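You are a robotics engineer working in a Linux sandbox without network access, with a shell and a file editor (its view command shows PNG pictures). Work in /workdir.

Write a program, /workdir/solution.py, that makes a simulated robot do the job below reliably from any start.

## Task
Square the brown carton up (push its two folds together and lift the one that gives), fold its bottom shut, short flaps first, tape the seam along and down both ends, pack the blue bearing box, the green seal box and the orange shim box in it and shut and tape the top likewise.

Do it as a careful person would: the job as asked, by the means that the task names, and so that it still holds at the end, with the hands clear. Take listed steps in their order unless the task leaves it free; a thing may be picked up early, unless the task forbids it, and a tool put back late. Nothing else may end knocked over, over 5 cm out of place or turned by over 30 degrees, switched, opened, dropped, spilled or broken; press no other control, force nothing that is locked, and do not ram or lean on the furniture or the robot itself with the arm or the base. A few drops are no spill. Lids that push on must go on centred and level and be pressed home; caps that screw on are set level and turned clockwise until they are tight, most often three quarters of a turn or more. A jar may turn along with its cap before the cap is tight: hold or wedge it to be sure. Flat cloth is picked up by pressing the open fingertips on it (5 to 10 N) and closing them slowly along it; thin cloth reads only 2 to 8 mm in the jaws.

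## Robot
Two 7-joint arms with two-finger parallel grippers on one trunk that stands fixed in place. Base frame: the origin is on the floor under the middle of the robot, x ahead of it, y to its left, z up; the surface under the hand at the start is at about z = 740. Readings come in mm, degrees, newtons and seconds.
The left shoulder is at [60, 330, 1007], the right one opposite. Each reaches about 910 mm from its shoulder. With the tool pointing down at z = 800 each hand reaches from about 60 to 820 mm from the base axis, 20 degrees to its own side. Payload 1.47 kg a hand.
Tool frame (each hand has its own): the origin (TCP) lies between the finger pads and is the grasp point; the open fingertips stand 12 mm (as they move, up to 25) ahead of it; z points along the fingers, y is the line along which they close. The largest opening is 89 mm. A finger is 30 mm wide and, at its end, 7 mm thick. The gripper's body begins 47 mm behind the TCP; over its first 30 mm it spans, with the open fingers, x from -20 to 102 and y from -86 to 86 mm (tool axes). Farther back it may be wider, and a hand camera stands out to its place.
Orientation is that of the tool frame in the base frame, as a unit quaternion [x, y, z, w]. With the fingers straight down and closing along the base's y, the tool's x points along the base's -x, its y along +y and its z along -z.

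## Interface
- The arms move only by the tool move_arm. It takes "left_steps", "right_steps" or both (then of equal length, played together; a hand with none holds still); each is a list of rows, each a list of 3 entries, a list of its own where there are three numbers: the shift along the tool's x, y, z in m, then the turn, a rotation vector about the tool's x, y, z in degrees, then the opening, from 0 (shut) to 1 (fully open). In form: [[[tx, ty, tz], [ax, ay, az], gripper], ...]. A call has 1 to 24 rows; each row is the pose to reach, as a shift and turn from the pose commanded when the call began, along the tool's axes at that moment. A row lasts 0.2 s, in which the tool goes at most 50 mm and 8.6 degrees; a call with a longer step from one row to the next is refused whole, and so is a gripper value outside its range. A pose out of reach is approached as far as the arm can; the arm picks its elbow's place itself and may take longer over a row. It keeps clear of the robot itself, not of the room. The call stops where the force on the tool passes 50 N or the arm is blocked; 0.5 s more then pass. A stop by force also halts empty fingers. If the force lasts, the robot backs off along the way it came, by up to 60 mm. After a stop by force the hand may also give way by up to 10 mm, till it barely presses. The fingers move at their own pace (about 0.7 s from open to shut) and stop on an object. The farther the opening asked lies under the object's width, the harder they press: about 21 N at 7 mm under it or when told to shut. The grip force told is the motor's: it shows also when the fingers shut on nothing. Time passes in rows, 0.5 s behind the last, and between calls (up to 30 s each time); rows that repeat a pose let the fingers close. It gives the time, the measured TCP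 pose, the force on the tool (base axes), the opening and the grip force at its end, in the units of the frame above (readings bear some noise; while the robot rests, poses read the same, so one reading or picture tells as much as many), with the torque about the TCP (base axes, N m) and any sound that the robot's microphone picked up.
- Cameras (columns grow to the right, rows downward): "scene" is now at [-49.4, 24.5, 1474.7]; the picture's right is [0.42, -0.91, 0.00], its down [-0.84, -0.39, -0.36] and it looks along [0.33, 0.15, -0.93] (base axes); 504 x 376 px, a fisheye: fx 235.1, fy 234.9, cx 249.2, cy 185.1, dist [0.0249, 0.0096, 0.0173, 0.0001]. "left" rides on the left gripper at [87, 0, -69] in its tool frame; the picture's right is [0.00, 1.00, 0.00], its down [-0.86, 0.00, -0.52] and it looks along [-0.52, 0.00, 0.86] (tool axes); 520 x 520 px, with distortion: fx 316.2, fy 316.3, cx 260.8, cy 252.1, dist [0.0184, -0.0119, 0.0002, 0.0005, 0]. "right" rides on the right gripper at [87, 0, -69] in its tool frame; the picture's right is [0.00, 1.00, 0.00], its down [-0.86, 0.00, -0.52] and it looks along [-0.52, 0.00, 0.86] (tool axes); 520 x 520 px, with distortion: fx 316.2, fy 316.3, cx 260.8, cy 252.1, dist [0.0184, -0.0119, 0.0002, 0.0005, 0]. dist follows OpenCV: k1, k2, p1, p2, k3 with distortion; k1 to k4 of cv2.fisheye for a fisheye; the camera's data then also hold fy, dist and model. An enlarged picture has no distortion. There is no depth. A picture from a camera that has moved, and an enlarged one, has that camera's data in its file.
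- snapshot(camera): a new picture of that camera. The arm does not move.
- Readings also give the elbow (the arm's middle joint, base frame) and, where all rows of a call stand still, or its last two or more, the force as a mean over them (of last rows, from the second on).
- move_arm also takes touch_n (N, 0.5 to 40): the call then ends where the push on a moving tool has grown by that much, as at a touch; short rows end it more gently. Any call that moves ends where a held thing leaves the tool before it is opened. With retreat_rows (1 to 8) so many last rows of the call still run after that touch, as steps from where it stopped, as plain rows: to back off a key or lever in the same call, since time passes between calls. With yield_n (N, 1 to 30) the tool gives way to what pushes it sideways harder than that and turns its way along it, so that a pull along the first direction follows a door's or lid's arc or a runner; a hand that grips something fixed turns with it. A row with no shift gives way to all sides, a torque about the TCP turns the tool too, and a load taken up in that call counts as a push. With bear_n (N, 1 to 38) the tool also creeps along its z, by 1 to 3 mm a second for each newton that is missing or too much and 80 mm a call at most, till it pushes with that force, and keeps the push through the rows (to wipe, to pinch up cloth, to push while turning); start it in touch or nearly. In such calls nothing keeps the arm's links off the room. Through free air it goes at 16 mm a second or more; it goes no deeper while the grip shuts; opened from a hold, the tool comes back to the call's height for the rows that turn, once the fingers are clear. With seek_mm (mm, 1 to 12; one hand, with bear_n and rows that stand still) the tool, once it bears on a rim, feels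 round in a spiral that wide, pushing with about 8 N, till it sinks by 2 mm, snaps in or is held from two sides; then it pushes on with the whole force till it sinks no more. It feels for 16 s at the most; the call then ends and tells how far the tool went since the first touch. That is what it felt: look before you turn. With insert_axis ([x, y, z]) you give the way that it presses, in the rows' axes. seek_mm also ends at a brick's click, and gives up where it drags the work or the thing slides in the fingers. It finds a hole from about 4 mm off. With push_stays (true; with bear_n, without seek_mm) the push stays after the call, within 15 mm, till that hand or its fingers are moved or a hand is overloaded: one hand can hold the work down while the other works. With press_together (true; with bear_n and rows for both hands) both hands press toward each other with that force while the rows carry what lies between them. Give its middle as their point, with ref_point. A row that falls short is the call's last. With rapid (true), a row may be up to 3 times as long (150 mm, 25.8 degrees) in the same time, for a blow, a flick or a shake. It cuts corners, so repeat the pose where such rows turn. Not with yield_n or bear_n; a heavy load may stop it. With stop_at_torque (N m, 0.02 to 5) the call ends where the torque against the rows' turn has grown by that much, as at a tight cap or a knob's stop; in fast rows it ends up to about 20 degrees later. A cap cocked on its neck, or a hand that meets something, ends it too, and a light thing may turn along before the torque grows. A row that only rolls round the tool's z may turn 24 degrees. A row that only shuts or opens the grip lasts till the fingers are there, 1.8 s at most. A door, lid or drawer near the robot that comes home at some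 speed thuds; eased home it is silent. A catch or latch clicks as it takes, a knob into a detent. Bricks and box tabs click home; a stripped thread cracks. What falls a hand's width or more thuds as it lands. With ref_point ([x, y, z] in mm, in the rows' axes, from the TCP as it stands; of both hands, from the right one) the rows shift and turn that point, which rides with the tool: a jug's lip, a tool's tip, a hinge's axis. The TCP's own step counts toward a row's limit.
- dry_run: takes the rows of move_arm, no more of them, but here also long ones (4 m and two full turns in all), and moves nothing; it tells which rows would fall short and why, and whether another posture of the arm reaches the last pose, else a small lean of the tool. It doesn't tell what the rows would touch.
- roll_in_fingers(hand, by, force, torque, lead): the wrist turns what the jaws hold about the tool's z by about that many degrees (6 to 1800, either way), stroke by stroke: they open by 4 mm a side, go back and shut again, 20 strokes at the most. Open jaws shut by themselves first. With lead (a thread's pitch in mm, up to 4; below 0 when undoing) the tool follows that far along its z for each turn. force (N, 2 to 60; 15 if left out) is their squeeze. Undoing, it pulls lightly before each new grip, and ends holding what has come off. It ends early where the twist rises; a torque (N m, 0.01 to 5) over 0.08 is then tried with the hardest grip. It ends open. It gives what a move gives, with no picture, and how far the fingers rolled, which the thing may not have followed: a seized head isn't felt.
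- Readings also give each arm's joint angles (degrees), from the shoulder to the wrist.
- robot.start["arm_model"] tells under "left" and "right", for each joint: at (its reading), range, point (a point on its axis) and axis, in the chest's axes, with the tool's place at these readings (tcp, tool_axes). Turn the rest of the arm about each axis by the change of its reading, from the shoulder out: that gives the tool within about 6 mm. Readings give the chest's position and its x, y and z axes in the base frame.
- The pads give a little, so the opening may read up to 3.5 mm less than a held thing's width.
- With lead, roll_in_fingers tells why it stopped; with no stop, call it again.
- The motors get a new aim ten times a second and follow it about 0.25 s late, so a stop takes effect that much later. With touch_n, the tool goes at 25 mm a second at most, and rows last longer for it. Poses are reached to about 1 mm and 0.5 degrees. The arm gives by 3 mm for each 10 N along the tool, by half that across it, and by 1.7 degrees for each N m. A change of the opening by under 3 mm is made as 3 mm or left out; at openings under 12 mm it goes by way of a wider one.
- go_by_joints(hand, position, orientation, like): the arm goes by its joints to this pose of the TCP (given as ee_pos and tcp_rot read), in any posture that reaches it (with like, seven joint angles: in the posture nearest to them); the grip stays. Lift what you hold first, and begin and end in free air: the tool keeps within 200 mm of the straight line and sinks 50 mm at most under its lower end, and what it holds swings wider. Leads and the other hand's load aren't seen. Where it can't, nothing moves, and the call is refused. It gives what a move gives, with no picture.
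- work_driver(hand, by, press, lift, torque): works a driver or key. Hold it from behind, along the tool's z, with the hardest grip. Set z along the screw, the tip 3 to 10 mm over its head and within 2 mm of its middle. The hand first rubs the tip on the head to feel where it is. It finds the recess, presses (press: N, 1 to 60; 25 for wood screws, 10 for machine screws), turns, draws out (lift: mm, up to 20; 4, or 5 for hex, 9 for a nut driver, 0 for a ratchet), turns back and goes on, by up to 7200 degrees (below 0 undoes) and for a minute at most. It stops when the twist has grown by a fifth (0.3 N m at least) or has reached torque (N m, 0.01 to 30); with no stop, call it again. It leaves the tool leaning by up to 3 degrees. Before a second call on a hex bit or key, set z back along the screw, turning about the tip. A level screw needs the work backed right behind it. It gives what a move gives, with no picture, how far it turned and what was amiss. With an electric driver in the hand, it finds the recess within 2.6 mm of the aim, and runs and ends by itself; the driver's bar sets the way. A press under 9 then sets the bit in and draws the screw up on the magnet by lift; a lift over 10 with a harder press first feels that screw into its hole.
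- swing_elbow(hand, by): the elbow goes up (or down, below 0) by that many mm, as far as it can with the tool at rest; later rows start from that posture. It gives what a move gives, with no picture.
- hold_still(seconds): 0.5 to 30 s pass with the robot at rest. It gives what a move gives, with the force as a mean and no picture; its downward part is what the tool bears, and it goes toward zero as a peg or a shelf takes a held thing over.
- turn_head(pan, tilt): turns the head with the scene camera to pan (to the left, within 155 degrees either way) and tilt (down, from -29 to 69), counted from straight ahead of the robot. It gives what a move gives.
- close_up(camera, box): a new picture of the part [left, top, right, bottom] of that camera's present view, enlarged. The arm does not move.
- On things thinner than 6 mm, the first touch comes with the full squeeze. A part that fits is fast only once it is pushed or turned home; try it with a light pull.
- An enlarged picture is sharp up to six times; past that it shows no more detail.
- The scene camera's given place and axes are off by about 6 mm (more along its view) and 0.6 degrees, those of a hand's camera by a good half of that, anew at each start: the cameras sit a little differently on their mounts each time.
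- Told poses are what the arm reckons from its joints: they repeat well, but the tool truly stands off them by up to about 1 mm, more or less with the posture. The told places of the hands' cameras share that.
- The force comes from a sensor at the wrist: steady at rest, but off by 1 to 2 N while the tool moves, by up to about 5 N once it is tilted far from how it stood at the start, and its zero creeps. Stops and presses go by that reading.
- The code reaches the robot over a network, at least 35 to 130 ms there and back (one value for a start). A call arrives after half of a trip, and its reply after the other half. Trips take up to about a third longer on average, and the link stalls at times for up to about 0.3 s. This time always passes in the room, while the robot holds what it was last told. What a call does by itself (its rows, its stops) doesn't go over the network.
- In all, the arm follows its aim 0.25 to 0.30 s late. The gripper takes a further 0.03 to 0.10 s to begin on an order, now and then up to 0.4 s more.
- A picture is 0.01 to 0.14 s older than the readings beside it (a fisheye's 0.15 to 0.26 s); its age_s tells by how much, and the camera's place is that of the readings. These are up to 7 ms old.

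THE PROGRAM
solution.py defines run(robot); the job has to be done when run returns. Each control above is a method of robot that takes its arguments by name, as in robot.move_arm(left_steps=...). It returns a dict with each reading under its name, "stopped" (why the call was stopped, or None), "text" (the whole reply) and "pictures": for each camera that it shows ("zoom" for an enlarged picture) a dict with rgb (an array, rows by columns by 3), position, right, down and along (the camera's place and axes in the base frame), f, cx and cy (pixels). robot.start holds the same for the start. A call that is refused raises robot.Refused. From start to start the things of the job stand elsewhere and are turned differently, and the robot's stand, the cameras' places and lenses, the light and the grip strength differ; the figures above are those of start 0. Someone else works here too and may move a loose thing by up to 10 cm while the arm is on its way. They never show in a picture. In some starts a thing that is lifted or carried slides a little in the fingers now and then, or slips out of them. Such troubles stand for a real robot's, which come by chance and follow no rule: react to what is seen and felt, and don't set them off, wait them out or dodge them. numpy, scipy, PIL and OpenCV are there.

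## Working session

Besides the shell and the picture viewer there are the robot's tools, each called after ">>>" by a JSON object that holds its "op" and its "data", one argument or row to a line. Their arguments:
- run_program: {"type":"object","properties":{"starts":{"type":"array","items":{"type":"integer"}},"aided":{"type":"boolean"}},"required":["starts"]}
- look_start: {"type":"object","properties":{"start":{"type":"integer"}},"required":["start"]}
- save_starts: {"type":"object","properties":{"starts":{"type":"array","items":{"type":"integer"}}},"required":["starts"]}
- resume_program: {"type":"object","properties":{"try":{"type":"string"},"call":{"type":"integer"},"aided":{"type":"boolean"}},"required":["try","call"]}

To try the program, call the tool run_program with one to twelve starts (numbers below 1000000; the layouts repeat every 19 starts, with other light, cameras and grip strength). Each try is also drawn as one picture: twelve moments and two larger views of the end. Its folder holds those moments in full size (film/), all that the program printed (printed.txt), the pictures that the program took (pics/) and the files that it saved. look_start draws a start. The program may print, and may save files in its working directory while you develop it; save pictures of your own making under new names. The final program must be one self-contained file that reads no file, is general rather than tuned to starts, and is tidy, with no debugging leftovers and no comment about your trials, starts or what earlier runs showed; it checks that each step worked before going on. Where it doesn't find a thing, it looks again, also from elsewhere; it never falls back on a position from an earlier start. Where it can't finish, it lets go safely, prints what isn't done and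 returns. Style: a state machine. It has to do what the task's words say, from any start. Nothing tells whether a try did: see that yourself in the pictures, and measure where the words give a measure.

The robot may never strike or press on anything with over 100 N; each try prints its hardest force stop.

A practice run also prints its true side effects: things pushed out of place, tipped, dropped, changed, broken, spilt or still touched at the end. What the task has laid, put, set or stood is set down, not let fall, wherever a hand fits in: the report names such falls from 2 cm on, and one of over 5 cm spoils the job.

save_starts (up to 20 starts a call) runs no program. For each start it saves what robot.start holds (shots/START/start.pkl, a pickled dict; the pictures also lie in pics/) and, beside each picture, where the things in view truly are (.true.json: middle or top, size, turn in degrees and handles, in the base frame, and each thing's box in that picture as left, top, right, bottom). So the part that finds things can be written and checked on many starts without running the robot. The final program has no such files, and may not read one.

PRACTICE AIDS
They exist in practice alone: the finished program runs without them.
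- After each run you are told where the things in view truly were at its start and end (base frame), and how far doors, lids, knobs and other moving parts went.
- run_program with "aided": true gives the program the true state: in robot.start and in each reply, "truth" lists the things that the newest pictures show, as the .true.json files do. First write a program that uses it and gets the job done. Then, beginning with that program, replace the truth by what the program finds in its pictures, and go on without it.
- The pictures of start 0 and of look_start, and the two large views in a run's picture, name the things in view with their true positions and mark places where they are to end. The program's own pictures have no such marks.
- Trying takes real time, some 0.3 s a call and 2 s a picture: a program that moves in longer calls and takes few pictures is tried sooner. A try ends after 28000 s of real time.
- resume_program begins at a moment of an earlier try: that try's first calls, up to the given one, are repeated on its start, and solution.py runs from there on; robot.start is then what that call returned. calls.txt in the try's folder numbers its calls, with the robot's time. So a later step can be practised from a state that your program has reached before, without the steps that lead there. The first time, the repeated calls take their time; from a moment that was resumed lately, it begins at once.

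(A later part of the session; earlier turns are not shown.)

```bash
cd /workdir; ls; ls src dev; wc -l src/*.py solution.py; grep -n "READY_POSTURE" -r src
```

```text
__pycache__
dev
pics
runs
shots
solution.py
src
start0
dev:
build.py
cam.py
e1.py
e2.py
e3.py
ed.py
fake.py
film.py
fl.py
gun.py
gun2.py
kin.py
last.sh
lay.py
lg.py
lib0.py
lib1.py
mk.sh
model.py
off.py
p0.py
p1.py
p2.py
pic.py
sq.py
st.py
sv.py
t.py
t10.py
t11.py
t12.py
t13.py
t2.py
t3.py
t4.py
t5.py
t6.py
t7.py
t8.py
t9.py
tile.py
tp.py
verify.py
wrap.py
x_drops.py
x_flip.py
x_slip.py
z_survey.py

src:
a_base.py
b_view.py
c_sight.py
d_poses.py
e_job.py
   402 src/a_base.py
   131 src/b_view.py
   220 src/c_sight.py
   281 src/d_poses.py
   760 src/e_job.py
  1794 solution.py
  3588 total
src/d_poses.py:172:READY_POSTURE = np.array([-4.0, 25, -20, 117, -62, -70, 74])    # from this one the elbow stays up all along the seam
src/e_job.py:46:        self.body.swivel("right", READY_POSTURE)
src/e_job.py:600:        body.swivel("right", READY_POSTURE)
```

```bash
cd /workdir; cat src/a_base.py
```

```text
"""Erect the carton, tape its bottom, pack three boxes in it and tape its top.

Lengths are in mm, angles in degrees, forces in N, all in the base frame unless said otherwise.
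"""
import math
from collections import Counter, namedtuple
from contextlib import suppress

import cv2
import numpy as np
from scipy.spatial.transform import Rotation

UP = np.array([0.0, 0.0, 1.0])
TABLE = 740.0
HANDS = ("left", "right")
SHOULDERS = {"left": (60, 330, 1007), "right": (60, -330, 1007)}
FULL_OPENING = 88.9

Pose = namedtuple("Pose", "p R grip")     # TCP, tool axes as columns, opening from 0 to 1
Place = namedtuple("Place", "x y yaw")    # of a thing on the table


class Trouble(Exception):
    """A step did not work; it may be tried again."""


class NotSeen(Trouble):
    """A search did not find a thing."""


class Redirect(Exception):
    """The carton is seen at another stage of the job; the argument is the state that goes on from there."""


# ---------------------------------------------------------------- geometry

def sin(angle):
    return math.sin(math.radians(angle))


def cos(angle):
    return math.cos(math.radians(angle))


def wrap(angle, period=360):
    return (angle + period / 2) % period - period / 2


def unit(v):
    return np.asarray(v, float) / np.linalg.norm(v)


def heading(yaw):
    return np.array([cos(yaw), sin(yaw), 0.0])


def at(place, z):
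    return np.array([place.x, place.y, z], float)


def apart(a, b):
    return math.hypot(a[0] - b[0], a[1] - b[1])


def near(a, b, mm, degrees):
    return apart(a, b) < mm and abs(wrap(a.yaw - b.yaw)) < degrees


def between(a, b, f):
    return Place(a.x + (b.x - a.x) * f, a.y + (b.y - a.y) * f, a.yaw + wrap(b.yaw - a.yaw) * f)


def rotation(axis, angle):
    return Rotation.from_rotvec(unit(axis) * angle, degrees=True).as_matrix()


def turn_between(first, second):
    """Rotation vector from one orientation to another, in the first one's axes."""
    return Rotation.from_matrix(first.T @ second).as_rotvec(degrees=True)


def distance(a, b):
    """How unlike two poses are; a degree counts as 3 mm."""
    return np.linalg.norm(b.p - a.p) + 3 * np.linalg.norm(turn_between(a.R, b.R))


def axes(z, x):
    """Tool axes with the fingers along z and the camera toward x."""
    z = unit(z)
    x = unit(x - z * (x @ z))
    return np.column_stack([x, np.cross(z, x), z])


def leaning(toward, angle):
    """Tool axes with the fingers pointing down and by `angle` toward a level direction, the camera behind."""
    return axes(toward * sin(angle) - UP * cos(angle), -toward)


def raised(pose, by):
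    return pose._replace(p=pose.p + UP * by)


def backed(pose, by):
    return pose._replace(p=pose.p - pose.R[:, 2] * by)


def tip_reach(grip):
    """How far the fingertips stand ahead of the TCP; they swing on links of 55 mm."""
    return math.sqrt(55 ** 2 - (grip * FULL_OPENING / 2 - 8.2) ** 2) - 30.1


def tips_at(point, R, grip):
    return Pose(point - R[:, 2] * tip_reach(grip), R, grip)


def edge_at(point, R, grip):
    """The pose with the fingertips' leading edge (away from the camera) at a point."""
    return tips_at(point + R[:, 0] * 15, R, grip)


def tips_on(point, normal, R, grip, gap=0.0):
    """The pose whose fingertips just touch a plane (or stand `gap` off it), their middle over a point."""
    reach = 13.5 * abs(normal @ R[:, 0]) + (grip * FULL_OPENING / 2 + 5) * abs(normal @ R[:, 1])
    return tips_at(point + normal * (gap + reach), R, grip)


def subdivide(starts, paths, step, turn):
    """Cuts paths that are played together into rows of at most `step` mm and `turn` degrees."""
    rows = [[] for _ in paths]
    for i in range(max(len(path) for path in paths)):
        goals = [path[min(i, len(path) - 1)] for path in paths]
        turns = [turn_between(a.R, b.R) for a, b in zip(starts, goals)]
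        count = math.ceil(max(1, max(np.linalg.norm(b.p - a.p) for a, b in zip(starts, goals)) / step,
                              max(np.linalg.norm(t) for t in turns) / turn))
        for out, a, b, t in zip(rows, starts, goals, turns):
            for f in np.linspace(0, 1, count + 1)[1:]:
                R = a.R @ Rotation.from_rotvec(t * f, degrees=True).as_matrix()
                out.append(Pose(a.p + (b.p - a.p) * f, R, b.grip))
        starts = goals
    return rows


# ---------------------------------------------------------------- arm model

class Arm:
    """Kinematics of one arm, to foresee its posture along a path."""

    ELBOW_LIMIT = 403.0     # nothing keeps the left elbow off the wall beside it, so it stays within this y
    PLAIN = np.array([0.0, -17, 0, 105, 0, 88, 0])      # the hand high before its shoulder, pointing down

    def __init__(self, start, hand):
        model = start["arm_model"][hand]
        chest, origin = np.array(start["chest axes"], float).T, np.array(start["chest position"], float)
        self.side = 1 if hand == "left" else -1
        self.zero = np.array(model["at"], float)
        self.low, self.high = np.array(model["range"], float).T
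        self.points = np.array(model["point"], float) @ chest.T + origin
        self.axes = np.array([unit(a) for a in model["axis"]]) @ chest.T
        self.tcp = chest @ np.array(model["tcp"], float) + origin
        self.tool = Rotation.from_matrix(chest @ np.array(model["tool_axes"], float).T).as_matrix()

    def forward(self, q):
        """TCP, tool axes, and each joint's point and axis."""
        turns = Rotation.from_rotvec(self.axes * np.radians(q - self.zero)[:, None]).as_matrix()
        R, t, points, spins = np.eye(3), np.zeros(3), np.zeros((7, 3)), np.zeros((7, 3))
        for i in range(7):
            points[i], spins[i] = R @ self.points[i] + t, R @ self.axes[i]
            R = R @ turns[i]
            t = points[i] - R @ self.points[i]
        return R @ self.tcp + t, R @ self.tool, points, spins

    def solve(self, pose, q, rounds=12, elbow_y=None):
        """Joint angles for a pose by the least joint motion, as the arm does it, or None."""
        for _ in range(rounds):
            p, R, points, spins = self.forward(q)
            error = np.r_[(pose.p - p) / 200, Rotation.from_matrix(pose.R @ R.T).as_rotvec()]
            J = np.vstack([np.cross(spins, p - points).T / 200, spins.T])
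            if elbow_y is not None:
                error = np.r_[error, (elbow_y - points[3, 1]) / 400]
                J = np.vstack([J, np.r_[np.cross(spins[:3], points[3] - points[:3])[:, 1] / 400, np.zeros(4)]])
            if np.abs(error).max() < 3e-3:
                return q
            change = J.T @ np.linalg.solve(J @ J.T + 1e-3 * np.eye(len(J)), error)
            q = np.clip(q + np.degrees(change * min(1, 0.4 / np.abs(change).max())), self.low, self.high)
        return None

    def elbow_out(self, q):
        _, _, points, spins = self.forward(q)
        return points[3, 1] + 65 * spins[3, 1]

    def strain(self, q, elbow_limit):
        """Zero for a posture that is short of a stretch and clear of the joints' ends, the wall and the table."""
        margin = np.minimum(q - self.low, self.high - q).min()
        wall = max(0, self.elbow_out(q) - elbow_limit) if self.side > 0 else 0
        return 4 * (max(0, 7 - margin) + max(0, 46 - q[3]) + wall) + max(0, 1030 - self.forward(q)[2][3, 2])

    def sag(self, q, goal, start):
        """How far the tool hangs too low on a way by the joints; the leaflet stands tall at the table's back."""
        p, first = self.forward(q)[0], self.forward(start)[0]
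        floor = 1040 if p[0] > max(goal.p[0], first[0], 620) + 20 else min(goal.p[2], first[2], 980) - 15
        return max(0, floor - p[2])

    def foresee(self, q, path):
        """The worst strain along a path of poses, from the joint angles q on."""
        limit = max(self.ELBOW_LIMIT, self.elbow_out(q) + 0.5)
        worst = 0.0
        for pose in subdivide([Pose(*self.forward(q)[:2], 0)], [path], 30, 7)[0]:
            q = self.solve(pose, q)
            if q is None:
                return math.inf
            worst = max(worst, self.strain(q, limit))
        return worst

    def best_posture(self, now, path):
        """(strain, joint angles) of the elbow-up posture at path[0] that suits the way there and the rest best."""
        shoulder = self.points[0]
        wrist = path[0].p - path[0].R[:, 2] * 200 - shoulder
        bearing = -self.side * math.degrees(math.atan2(wrist[1], wrist[0]))
        limit = max(self.ELBOW_LIMIT, self.elbow_out(now) + 0.5)
        best = (math.inf, math.inf, None)
        for roll in (-110, 0, 110):
            plain = self.solve(path[0], np.array([bearing, 10, 0, 100, 0, 70, roll], float), 40)
            if plain is None or plain[5] < 0:
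                continue
            elbow = self.forward(plain)[2][3, 1]
            for inward in (0, 30, 60, 100, -40):
                q = self.solve(path[0], plain, 40, elbow - self.side * inward)
                if q is None:
                    continue
                way = [now + (q - now) * f for f in np.linspace(0.1, 1, 10)]
                strain = max(self.strain(part, limit) + self.sag(part, path[0], now) for part in way)
                strain = max(strain, self.strain(q, self.ELBOW_LIMIT))
                cost = 0.03 * abs(q[2]) + 0.01 * abs(q[6] - now[6])
                if strain + cost < best[0]:
                    strain = max(strain, self.foresee(q, path))
                    if strain + cost < best[0]:
                        best = (strain + cost, strain, q)
        return best[1:]


# ---------------------------------------------------------------- motion

class Body:
    """The robot's controls, in terms of poses in the base frame."""

    def __init__(self, robot):
        self.robot = robot
        self.reply = robot.start
        self.arms = {hand: Arm(robot.start, hand) for hand in HANDS}
        self.pose = {hand: self.measured(hand)._replace(grip=self.width(hand) / FULL_OPENING) for hand in HANDS}
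        self.holds = dict.fromkeys(HANDS, False)
        self.heard = ""

    def call(self, name, **arguments):
        try:
            reply = getattr(self.robot, name)(**arguments)
        except self.robot.Refused as refusal:
            raise Trouble(f"{name} was refused: {refusal}") from None
        if "left_ee_pos" in reply:
            self.reply = reply
        self.heard += str(reply.get("heard") or "")
        return reply

    def measured(self, hand):
        return Pose(np.array(self.reply[hand + "_ee_pos"], float),
                    Rotation.from_quat(self.reply[hand + "_tcp_rot"]).as_matrix(), None)

    def joints(self, hand):
        return np.array(self.reply[hand + "_joint angles"], float)

    def force(self, hand):
        return np.array(self.reply[hand + "_wrist_force"], float)

    def width(self, hand):
        return min(FULL_OPENING, self.reply[hand + "_width"])

    def settle(self, *hands):
        """Takes the measured pose as the commanded one."""
        for hand in hands:
            self.pose[hand] = self.measured(hand)._replace(grip=self.pose[hand].grip)

    def move(self, step=45, turn=8, dwell=0, touch=None, **paths):
        """Plays lists of poses (left=..., right=...) together; True if it ended at a touch of `touch` N."""
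        hands = list(paths)
        rows = subdivide([self.pose[hand] for hand in hands], list(paths.values()), step, turn)
        rows = {hand: poses + poses[-1:] * dwell for hand, poses in zip(hands, rows)}
        while rows[hands[0]]:
            left = len(rows[hands[0]])
            count = math.ceil(left / math.ceil(left / 24))
            arguments = {} if touch is None else {"touch_n": touch}
            for hand in hands:
                base = self.pose[hand]
                arguments[hand + "_steps"] = [
                    [(base.R.T @ (row.p - base.p) / 1000).tolist(), turn_between(base.R, row.R).tolist(),
                     float(row.grip)] for row in rows[hand][:count]]
            reply = self.call("move_arm", **arguments)
            for hand in hands:
                self.pose[hand] = rows[hand][count - 1]
            why = reply["stopped"]
            if why or "out of reach" in reply["text"]:
                self.settle(*hands)
                if not why:
                    raise Trouble("a pose was out of reach")
                if touch is not None and "as was asked" in why:
                    return True
                if "left the tool" not in why:
                    raise Trouble(why)
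                self.check_holds()
                for idle in set(HANDS) - set(hands):
                    self.renew_push(idle)
                count = max(1, min(range(count), key=lambda i: sum(self.off(hand, rows[hand][i]) for hand in hands)))
            rows = {hand: poses[count:] for hand, poses in rows.items()}
        self.check_holds()
        return False

    def renew_push(self, hand):
        """A stop leaves both hands where they are measured, and so takes a resting hand's push away."""
        aim = self.pose[hand]
        self.settle(hand)
        if np.linalg.norm(aim.p - self.pose[hand].p) > 1.5:
            self.move(**{hand: [aim]}, dwell=1)

    def both(self, pairs, **options):
        return self.move(left=[pair[0] for pair in pairs], right=[pair[1] for pair in pairs], **options)

    def approach(self, **paths):
        """Moves through air that ought to be free, slowly enough to stop at a touch."""
        if self.move(**paths, step=15, touch=8):
            raise Trouble("a hand met something on its way")

    def approach_both(self, pairs):
        self.approach(left=[pair[0] for pair in pairs], right=[pair[1] for pair in pairs])

    def off(self, hand, pose):
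        return distance(self.pose[hand], pose)

    def check_holds(self):
        for hand in HANDS:
            if self.holds[hand] and self.width(hand) < self.holds[hand] - 5:
                self.holds[hand] = False
                raise Trouble(f"what the {hand} hand held has slipped out")

    def set_grip(self, hand, grip):
        self.move(**{hand: [self.pose[hand]._replace(grip=grip)]}, dwell=3)

    def go_by_joints(self, hand, posture, pose=None, splits=2):
        """Goes to a posture, or to a pose in about that posture.  A way that is refused is tried in halves."""
        p, R = (pose or self.arms[hand].forward(posture))[:2]
        try:
            reply = self.call("go_by_joints", hand=hand, position=p.tolist(), like=posture.tolist(),
                              orientation=Rotation.from_matrix(R).as_quat().tolist())
        except Trouble:
            if not splits:
                raise
            self.go_by_joints(hand, (self.joints(hand) + posture) / 2, None, splits - 1)
            return self.go_by_joints(hand, posture, pose, splits - 1)
        self.settle(hand)
        if reply["stopped"]:
            raise Trouble(reply["stopped"])
        self.check_holds()

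    def swivel(self, hand, posture):
        """Brings the elbow round to where it is in a posture, with the tool at rest."""
        if abs(self.joints(hand)[2] - posture[2]) > 12:
            self.go_by_joints(hand, posture, self.pose[hand])

    def unwind(self, hand):
        """Gets out of any posture: the arm goes up first, then the wrist turns the fingers down."""
        self.go_by_joints(hand, np.r_[Arm.PLAIN[:4], self.joints(hand)[4:]])
        self.go_by_joints(hand, Arm.PLAIN)

    def plan(self, hand, path):
        """(strain, posture to take first or None) for following a path of poses."""
        arm, now = self.arms[hand], self.joints(hand)
        direct = arm.foresee(now, path)
        swung_out = not -50 < now[2] < (20 if hand == "left" else 50)
        awkward = now[5] < 0 or swung_out or arm.strain(now, Arm.ELBOW_LIMIT) > 0
        if direct > 0 or awkward or np.linalg.norm(turn_between(self.pose[hand].R, path[0].R)) > 120:
            strain, posture = arm.best_posture(now, path)
            if strain <= direct + 5:
                return strain, posture
        return direct, None

    def prepare(self, **paths):
        """Takes each hand through free air to its path's first pose, in a posture that can follow the rest."""
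        for hand, path in paths.items():
            strain, posture = self.plan(hand, path)
            if strain > 40 and np.abs(self.joints(hand) - Arm.PLAIN).max() > 10:
                self.unwind(hand)
                strain, posture = self.plan(hand, path)
            if strain > 40:
                raise Trouble(f"the {hand} arm has no posture for the way")
            if posture is not None:
                self.go_by_joints(hand, posture, path[0])
        far = {hand: path[:1] for hand, path in paths.items()
               if self.off(hand, path[0]) > 3 or abs(path[0].grip - self.pose[hand].grip) > 0.01}
        if far:
            self.move(**far, dwell=1)
            self.settle(*far)

    def prepare_both(self, pairs):
        self.prepare(left=[pair[0] for pair in pairs], right=[pair[1] for pair in pairs])
```

```bash
cd /workdir; cat src/d_poses.py; cat /tmp/k.py
```

```text
# ---------------------------------------------------------------- poses of the hands

PARK = (Pose(np.array([440.0, 250.0, 1120.0]), axes(-UP, heading(0)), 1),
        Pose(np.array([430.0, -400.0, 1150.0]), axes(-UP, heading(0)), 1))
HINGE = {"bottom": TABLE + FLAP + WALL, "top": TABLE + WALL + 2}     # of the upper flaps, while that side is up
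FRONT_TO_MIDDLE = 75.0      # along the flat carton, from the wall that stays on the table to its middle


def drawn_in(hand, pose):
    """A pose, drawn level toward the shoulder where the arm would not reach it."""
    out = (backed(pose, 200).p - SHOULDERS[hand]) * (1, 1, 0)
    return pose._replace(p=pose.p - unit(out) * max(0, np.linalg.norm(out) - 640))


def above(pose, z, hand="left"):
    """A hand at a height over a pose."""
    return drawn_in(hand, raised(pose, z - pose.p[2]))


def overhead(x, y, z):
    """The hand's camera looks straight down at a point."""
    return Pose(np.array([x - 40.0, y, z]), leaning(heading(180), -31), 1)


def at_ends(place, reach, z):
    """Both hands stand off the carton's ends and look at it."""
    u = heading(place.yaw)
    return [drawn_in(hand, Pose(at(place, z) - d * reach, leaning(d, 20), 1)) for hand, d in zip(HANDS, (u, -u))]


def pressing(place, z):
    """Both hands' fingertips on the flat carton, on a line through its middle."""
    u = heading(place.yaw)
    return [tips_on(at(place, z) - d * 95, UP, leaning(d, 12), 0.35) for d in (u, -u)]


def squaring(place, opened, squeeze, rocked=0):
    """The fingertips on the two folds while the walls are opened, and the whole carton rocked, by these angles."""
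    u, rise = heading(place.yaw), opened - rocked
    pivot = at(place, TABLE + CARD) + u * 110
    high = np.interp(opened, [20, 70], [0, 1])
    left = pivot + 220 * (UP * sin(rocked) - u * cos(rocked)) - (1 - high) * UP * 0.9 - high * u * 3
    right = pivot + 150 * (UP * sin(rise) + u * cos(rise)) + high * (u * 3 - UP * 6)
    return [edge_at(left + u * squeeze, leaning(u, max(6, rise - 62)), 0.55),
            edge_at(right - u * squeeze, leaning(-u, 6), 0.55)]


def clamping(place, z, roll, squeeze, lean):
    """The open fingertips on the middles of both end walls."""
    u, up = heading(place.yaw), UP * cos(roll) + heading(place.yaw + 90) * sin(roll)
    return [edge_at(at(place, z) - d * (LENGTH / 2 - squeeze), axes(d * sin(lean) - up * cos(lean), -d), 0.8)
            for d in (u, -u)]


def on_flap(hinge, inward, angle, radius, R, grip, gap):
    """The fingertips on the outside of a flap that is folded in by an angle."""
    normal, along = UP * sin(angle) - inward * cos(angle), inward * sin(angle) + UP * cos(angle)
    return tips_on(hinge + along * radius, normal, R, grip, gap + CARD / 2)


def on_short_flaps(place, z, angle, gap=0):
    """As the flaps give, the fingertips slide down them, so that they don't lift the carton."""
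    u, lean = heading(place.yaw), np.interp(angle, [0, 60, 135, 170], [25, 18, 8, 0])
    middle, radius = at(place, z - SHORT_HINGE_DROP), np.interp(angle, [0, 60, 110], [58, 48, 50])
    return [on_flap(middle - d * (LENGTH - CARD) / 2, d, angle, radius, leaning(d, lean), 0.3, gap) for d in (u, -u)]


def on_long_flaps(place, z, angle, gap=0):
    """The hands stand on a slant to each other, with the fingertips' touching corners in line."""
    lean, radius = np.interp(angle, [0, 60], [8, 22]), np.interp(angle, [0, 20, 40, 60, 94], [66, 58, 52, 51, 56])
    return [on_flap(at(place, z) - heading(yaw) * (WIDTH - CARD) / 2 - heading(yaw + 90) * 4, heading(yaw), angle,
                    radius, leaning(heading(yaw + 45), lean), 0, gap) for yaw in (place.yaw - 90, place.yaw + 90)]


def on_seam(place, top, up, grip, along=55):
    """The left fingers astride the seam, past its middle."""
    u = heading(place.yaw)
    return tips_on(at(place, top + up) - u * along, UP, leaning(u, 25), grip)


def beside_seam(place, top, along=200, out=120, up=90):
    """The left fingers over the far long flap, clear of the gun; by default, drawn aside from the carton."""
    point = at(place, top + up) - heading(place.yaw) * along + heading(place.yaw + 90) * out
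    return tips_on(point, UP, leaning(-heading(place.yaw + 110), 26), 0.5)


def both_raised(pair, by):
    return [raised(pose, by) for pose in pair]


# ---------------------------------------------------------------- the small boxes

GRIP_DEPTH = 14.0
# In the order of packing: the box's middle and the camera's bearing in the carton's axes, and how far toward
# the camera the fingers take the box.  The hand fits into the carton only on a slant.
PACKING = {"blue": (6, 28, -52, 12), "green": (-55, -18, 39, 19), "orange": (61, -26, 135, 19)}
Grip = namedtuple("Grip", "turn offset lean")     # the camera stands `turn` degrees from the box's length


def extent(box, yaw):
    return (box.size[0] * abs(cos(yaw - box.yaw)) + box.size[1] * abs(sin(yaw - box.yaw))) / 2


def gap(a, b):
    """The room between two footprints; below zero where they overlap."""
    return max(abs((at(a, 0) - at(b, 0)) @ heading(yaw)) - extent(a, yaw) - extent(b, yaw)
               for yaw in (a.yaw, a.yaw + 90, b.yaw, b.yaw + 90))


def across(box, grip):
    return box.size[0] if grip.turn % 180 else box.size[1]


def on_box(box, grip, floor, spare=None):
    """The hand on a box that stands on `floor`: gripping it, or with so many mm to spare."""
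    toward, width = heading(box.yaw + grip.turn), across(box, grip)
    z = floor + box.size[2] - GRIP_DEPTH + 15 * abs(sin(grip.lean))
    pose = tips_at(at(box, z) + toward * grip.offset, leaning(-toward, grip.lean), width / FULL_OPENING)
    return pose._replace(grip=min(1, (width + (-8 if spare is None else spare)) / FULL_OPENING))


def over_flaps(pose):
    """The hand with its box lifted clear of the carton's open flaps."""
    return above(pose, pose.p[2] + WALL + FLAP + 32)


def finger_room(box, grip, others):
    """The least room that the open fingers have beside other things."""
    yaw = box.yaw + grip.turn
    middles = [at(box, 0) + heading(yaw) * grip.offset + heading(yaw + side) * (across(box, grip) / 2 + 10)
               for side in (90, -90)]
    return min((gap(Box(*middle[:2], yaw, (32 + abs(grip.lean), 10)), other) for middle in middles for other in others),
               default=math.inf)


def hand_room(box, grip, carton):
    """The room that the gripper's body and its camera have beside the standing carton."""
    middle = at(box, 0) + heading(box.yaw + grip.turn) * (grip.offset + 29 + 100 * sin(grip.lean))
    return gap(Box(*middle[:2], box.yaw + grip.turn, (146 + abs(grip.lean), 160)), Box(*carton, (LENGTH, WIDTH)))


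def packing_places(colour, size, carton, inside):
    """(a box's planned place, or else the best of its mirror images; whether they are free).

    The camera stands toward a place's yaw.
    """
    x, y, bearing, offset = PACKING[colour]
    boxes = [Box(*posed(np.array([[x * i, y * j, 0]]), on_table(carton))[0, :2],
                 carton.yaw + j * (bearing if i > 0 else 180 - bearing), size) for j in (1, -1) for i in (1, -1)]
    rooms = [min([0, finger_room(box, Grip(0, offset, 0), inside) + 5] + [gap(box, other) + 1 for other in inside])
             for box in boxes]
    best = [box for box, room in zip(boxes, rooms) if room == max(rooms)]
    return best[:1] if rooms[0] == 0 else best, max(rooms) == 0


def drag_path(flat, goal):
    """Places on the flat carton's way; its far corner never swings out toward the leaflet."""
    def depth(place):
        return extent(Box(*place, (FLAT_LENGTH, FLAT_WIDTH)), 0)
    shares = np.linspace(0, 1, 7)
    return [place._replace(x=place.x + depth(flat) * (1 - f) + depth(goal) * f - depth(place))
            for f, place in zip(shares, [between(flat, goal, f) for f in shares])]


# ---------------------------------------------------------------- the tape gun

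GUN_STAND = Gun(590.0, -482.0, 60.0, HUB_UP)        # where it lies between uses
FREE_SPOT = (560.0, -480.0)                         # where there is room to right it after a fall
GUN_READY = (-190, 60, -35)                         # where its roller waits before the seam: along, up, tilt
READY_POSTURE = np.array([-4.0, 25, -20, 117, -62, -70, 74])    # from this one the elbow stays up all along the seam
LEG = 48.0                                  # how far the tape runs down each end
GUN_GRIP = np.array([0.0, 4.0, 7.0])        # the handle in the jaws: along x, along z, pitch
ROLLER_TO_GRIP = np.array([-183.0, -33.0, 0.0])     # toward the nose, away from the roll, along the roller


def on_gun(place, tilt=0):
    """The hand on the gun's handle, the camera over its tail; tilted, the gun stands on the rim of its roll."""
    nose = heading(place.yaw)
    turn = rotation(nose, -tilt)
    handle = posed(np.array([[-42.0, HANDLE_Y, max(GUN_MIDDLE * cos(tilt), 24 * cos(tilt) + 82 * sin(tilt))]]),
                   on_table(place))[0]
    return Pose(handle + turn @ UP * GUN_GRIP[1], turn @ leaning(nose, GUN_GRIP[2]), 0)


def gun_point(gun, x, y):
    """Where a point of the gun's middle plane is."""
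    return posed(resting(np.array([[x, y, GUN_MIDDLE]]), gun.rest), on_table(gun))[0]


def on_handle(gun, side):
    """The hand upright on the handle, the camera toward the nose (side 1) or the tail (side -1)."""
    point = gun_point(gun, gun.rest.grip, HANDLE_Y)
    point[2] = max(point[2], TABLE + 27) + GUN_GRIP[1]
    return Pose(point, axes(-UP, heading(gun.yaw) * side), 0)


def reaching(pose):
    """A pose of the right hand, leant outward as far as the arm's reach calls for."""
    out = pose.p - SHOULDERS["right"]
    for angle in range(0, 36, 3):
        R = rotation(np.cross(out, UP), angle) @ pose.R
        if np.linalg.norm(out - R[:, 2] * 200) < 660:
            break
    return Pose(pose.p + UP * 0.3 * angle, R, pose.grip)


def sliding(start, goal, side):
    """The hand's way with the gun along the table: first off, then round."""
    return [reaching(on_handle(Gun(*between(start, goal, f)[:2], between(start, goal, f * f).yaw, start.rest), side))
            for f in np.linspace(0, 1, 5)]


def tipping(gun, side, turn):
    """The hand's way with a gun that stands on edge: to a free place, turning it there, and over till it falls."""
    goal = Gun(*FREE_SPOT, gun.yaw + turn, gun.rest)
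    way, sense = sliding(gun, goal, side), -np.sign(gun.rest.roll)
    edge = at(goal, TABLE) - heading(goal.yaw + 90) * sense * 24
    turns = [rotation(heading(goal.yaw), sense * angle) for angle in (15, 30, 42)]
    return way + [Pose(edge + R @ (way[-1].p - edge), R @ way[-1].R, 0) for R in turns]


def turning_over(gun, side):
    """The hand's way with a gun that lies hub down.  Lifted by its tail, it swings in the jaws till it hangs;
    it is then swung a little further, set on its nose and lowered onto its other side."""
    grip, end = on_handle(gun, side), Gun(*FREE_SPOT, GUN_STAND.yaw, HUB_UP._replace(grip=HUB_DOWN.grip))
    last, nose = on_handle(end, -side), heading(end.yaw)
    way = [reaching(grip), drawn_in("right", raised(grip, 260))]
    for f in np.linspace(0.25, 1, 4):
        turn = rotation(UP, wrap(end.yaw + 180 - gun.yaw) * f)
        way.append(Pose(way[1].p * (1 - f) + (last.p + nose * 250 + UP * 260) * f, turn @ grip.R, 0))
    for ahead, up, lean in ((300, 268, 70), (135, 207, 55), (85, 180, 40), (40, 130, 27), (10, 68, 14), (0, 10, 0)):
        way.append(Pose(last.p + nose * ahead + UP * up, rotation(np.cross(nose, UP), lean) @ last.R, 0))
    return way


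def gun_ways(gun, goal):
    """The ways on which the hand can bring the gun nearer to lying hub up at a place."""
    sides = (-1, 1) if wrap(gun.yaw - GUN_STAND.yaw) > 45 else (1, -1)      # the first spares the wrist
    if gun.rest == HUB_UP:
        return [sliding(gun, goal, side) for side in sides]
    if gun.rest == HUB_DOWN:
        return [turning_over(gun, side) for side in sides]
    return [tipping(gun, side, turn) for turn in (0, -30, 30, -60, 60, -90, 90) for side in sides]


def on_roll(gun, up, drawn=0):
    """The fingertips over the gun's roll, pointing away from the free spot, and drawn toward that by some mm."""
    point = gun_point(gun, *HUB) * (1, 1, 0)
    away = unit(point - (*FREE_SPOT, 0))
    pose = tips_on(point + UP * (TABLE + 2 * GUN_MIDDLE + up) - away * drawn, UP, leaning(away, 30), 0.5)
    return reaching(pose)


def hovering(pose):
    """From high over a grip on the gun, where the camera sees it, down to that grip."""
    pose = pose._replace(grip=1)
    return [reaching(raised(pose._replace(p=pose.p + pose.R[:, 0] * 45), 210)), raised(pose, 45), pose]


def leaving(pose):
    """From a grip on the gun back along the fingers, and up."""
    return [backed(pose, 60), drawn_in("right", raised(backed(pose, 60), 155))]


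def gun_lift():
    """From the gun's stand into the air.  The table bears it till its weight can no longer twist it in the jaws."""
    ahead = heading(GUN_STAND.yaw - 78)
    aloft = Pose(np.array([620.0, -440.0, 1020.0]), rotation(ahead, 80) @ axes(ahead, UP), 0)
    return [on_gun(GUN_STAND, tilt) for tilt in (0, 10, 20, 30, 40, 50, 62)] + [aloft]


def taping(place, top, held, along, up, tilt):
    """The gun's roller at a point over the seam's line, its nose pointing down and by `tilt` backward."""
    way = -heading(place.yaw)
    nose, side = -UP * cos(tilt) - way * sin(tilt), way * cos(tilt) - UP * sin(tilt)
    gun = np.column_stack([nose, side, np.cross(nose, side)])
    tool = axes(np.array([sin(held[2]), 0, cos(held[2])]), np.array([-1.0, 0, 0]))
    roller = at(place, top + up) + way * along
    return Pose(roller + gun @ (ROLLER_TO_GRIP - tool @ [held[0], 0, held[1]]), gun @ tool, 0)
exec(open('/workdir/dev/pic.py').read())
st=pickle.load(open(sorted(glob.glob('/workdir/shots/*/start.pkl'))[0],'rb'))
arm=Arm(st,'right')
pts=[GUN_READY,(-150,40,-30),(-150,-LEG,-40),(-119,-LEG,-40),(-119,-4,-40),(-118,10,-18),(-109,11,-8),(-64,11,4),(-27,11,9),(8,10,14),(40,10,20),(68,10,32),(86,10,43),(96,10,55),(100,10,57),(125,9,58),(129,3,58),(115,-9,58),(115,-LEG,58),(122,-LEG,36)]
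def sim(side,q3,pitch,place):
    held=np.array([-3 if pitch>7 else 0,4,pitch]); P=[taping(place,HINGE[side]+2,held,*p) for p in pts]
    best=None
    q=arm.solve(P[0],READY_POSTURE.copy(),60); e=arm.forward(q)[2][3,1]
    qs=[arm.solve(P[0],q,60,e+d) for d in range(-150,151,5)]; q=min((x for x in qs if x is not None),key=lambda x:abs(x[2]-q3))
    Q=[]
    for pose in subdivide([P[0]],[P[1:]],6,3)[0]:
        q=arm.solve(pose,q); Q.append(q)
    Q=np.array(Q); n=len(Q)//2
    return Q[0].round().astype(int)[:3].tolist(),round(Q[:n,5].min()),round(Q[n:,5].min()),Q[Q[:,0].argmax()].round().astype(int).tolist(),'q4max',round(Q[:,3].max())
for side in('bottom','top'):
  for q3 in (-5,-20,-35,-50):
    for pitch in (7,10): print(side,q3,pitch,*sim(side,q3,pitch,Place(488,-28,-60)))
for yaw in (-57,-63,-66): print(yaw,*sim('bottom',-20,7,Place(488,-28,yaw)))
for y in (-50,-10): print(y,*sim('bottom',-20,7,Place(488,y,-60)))
for x in (465,510): print(x,*sim('bottom',-20,7,Place(x,-28,-60)))
```

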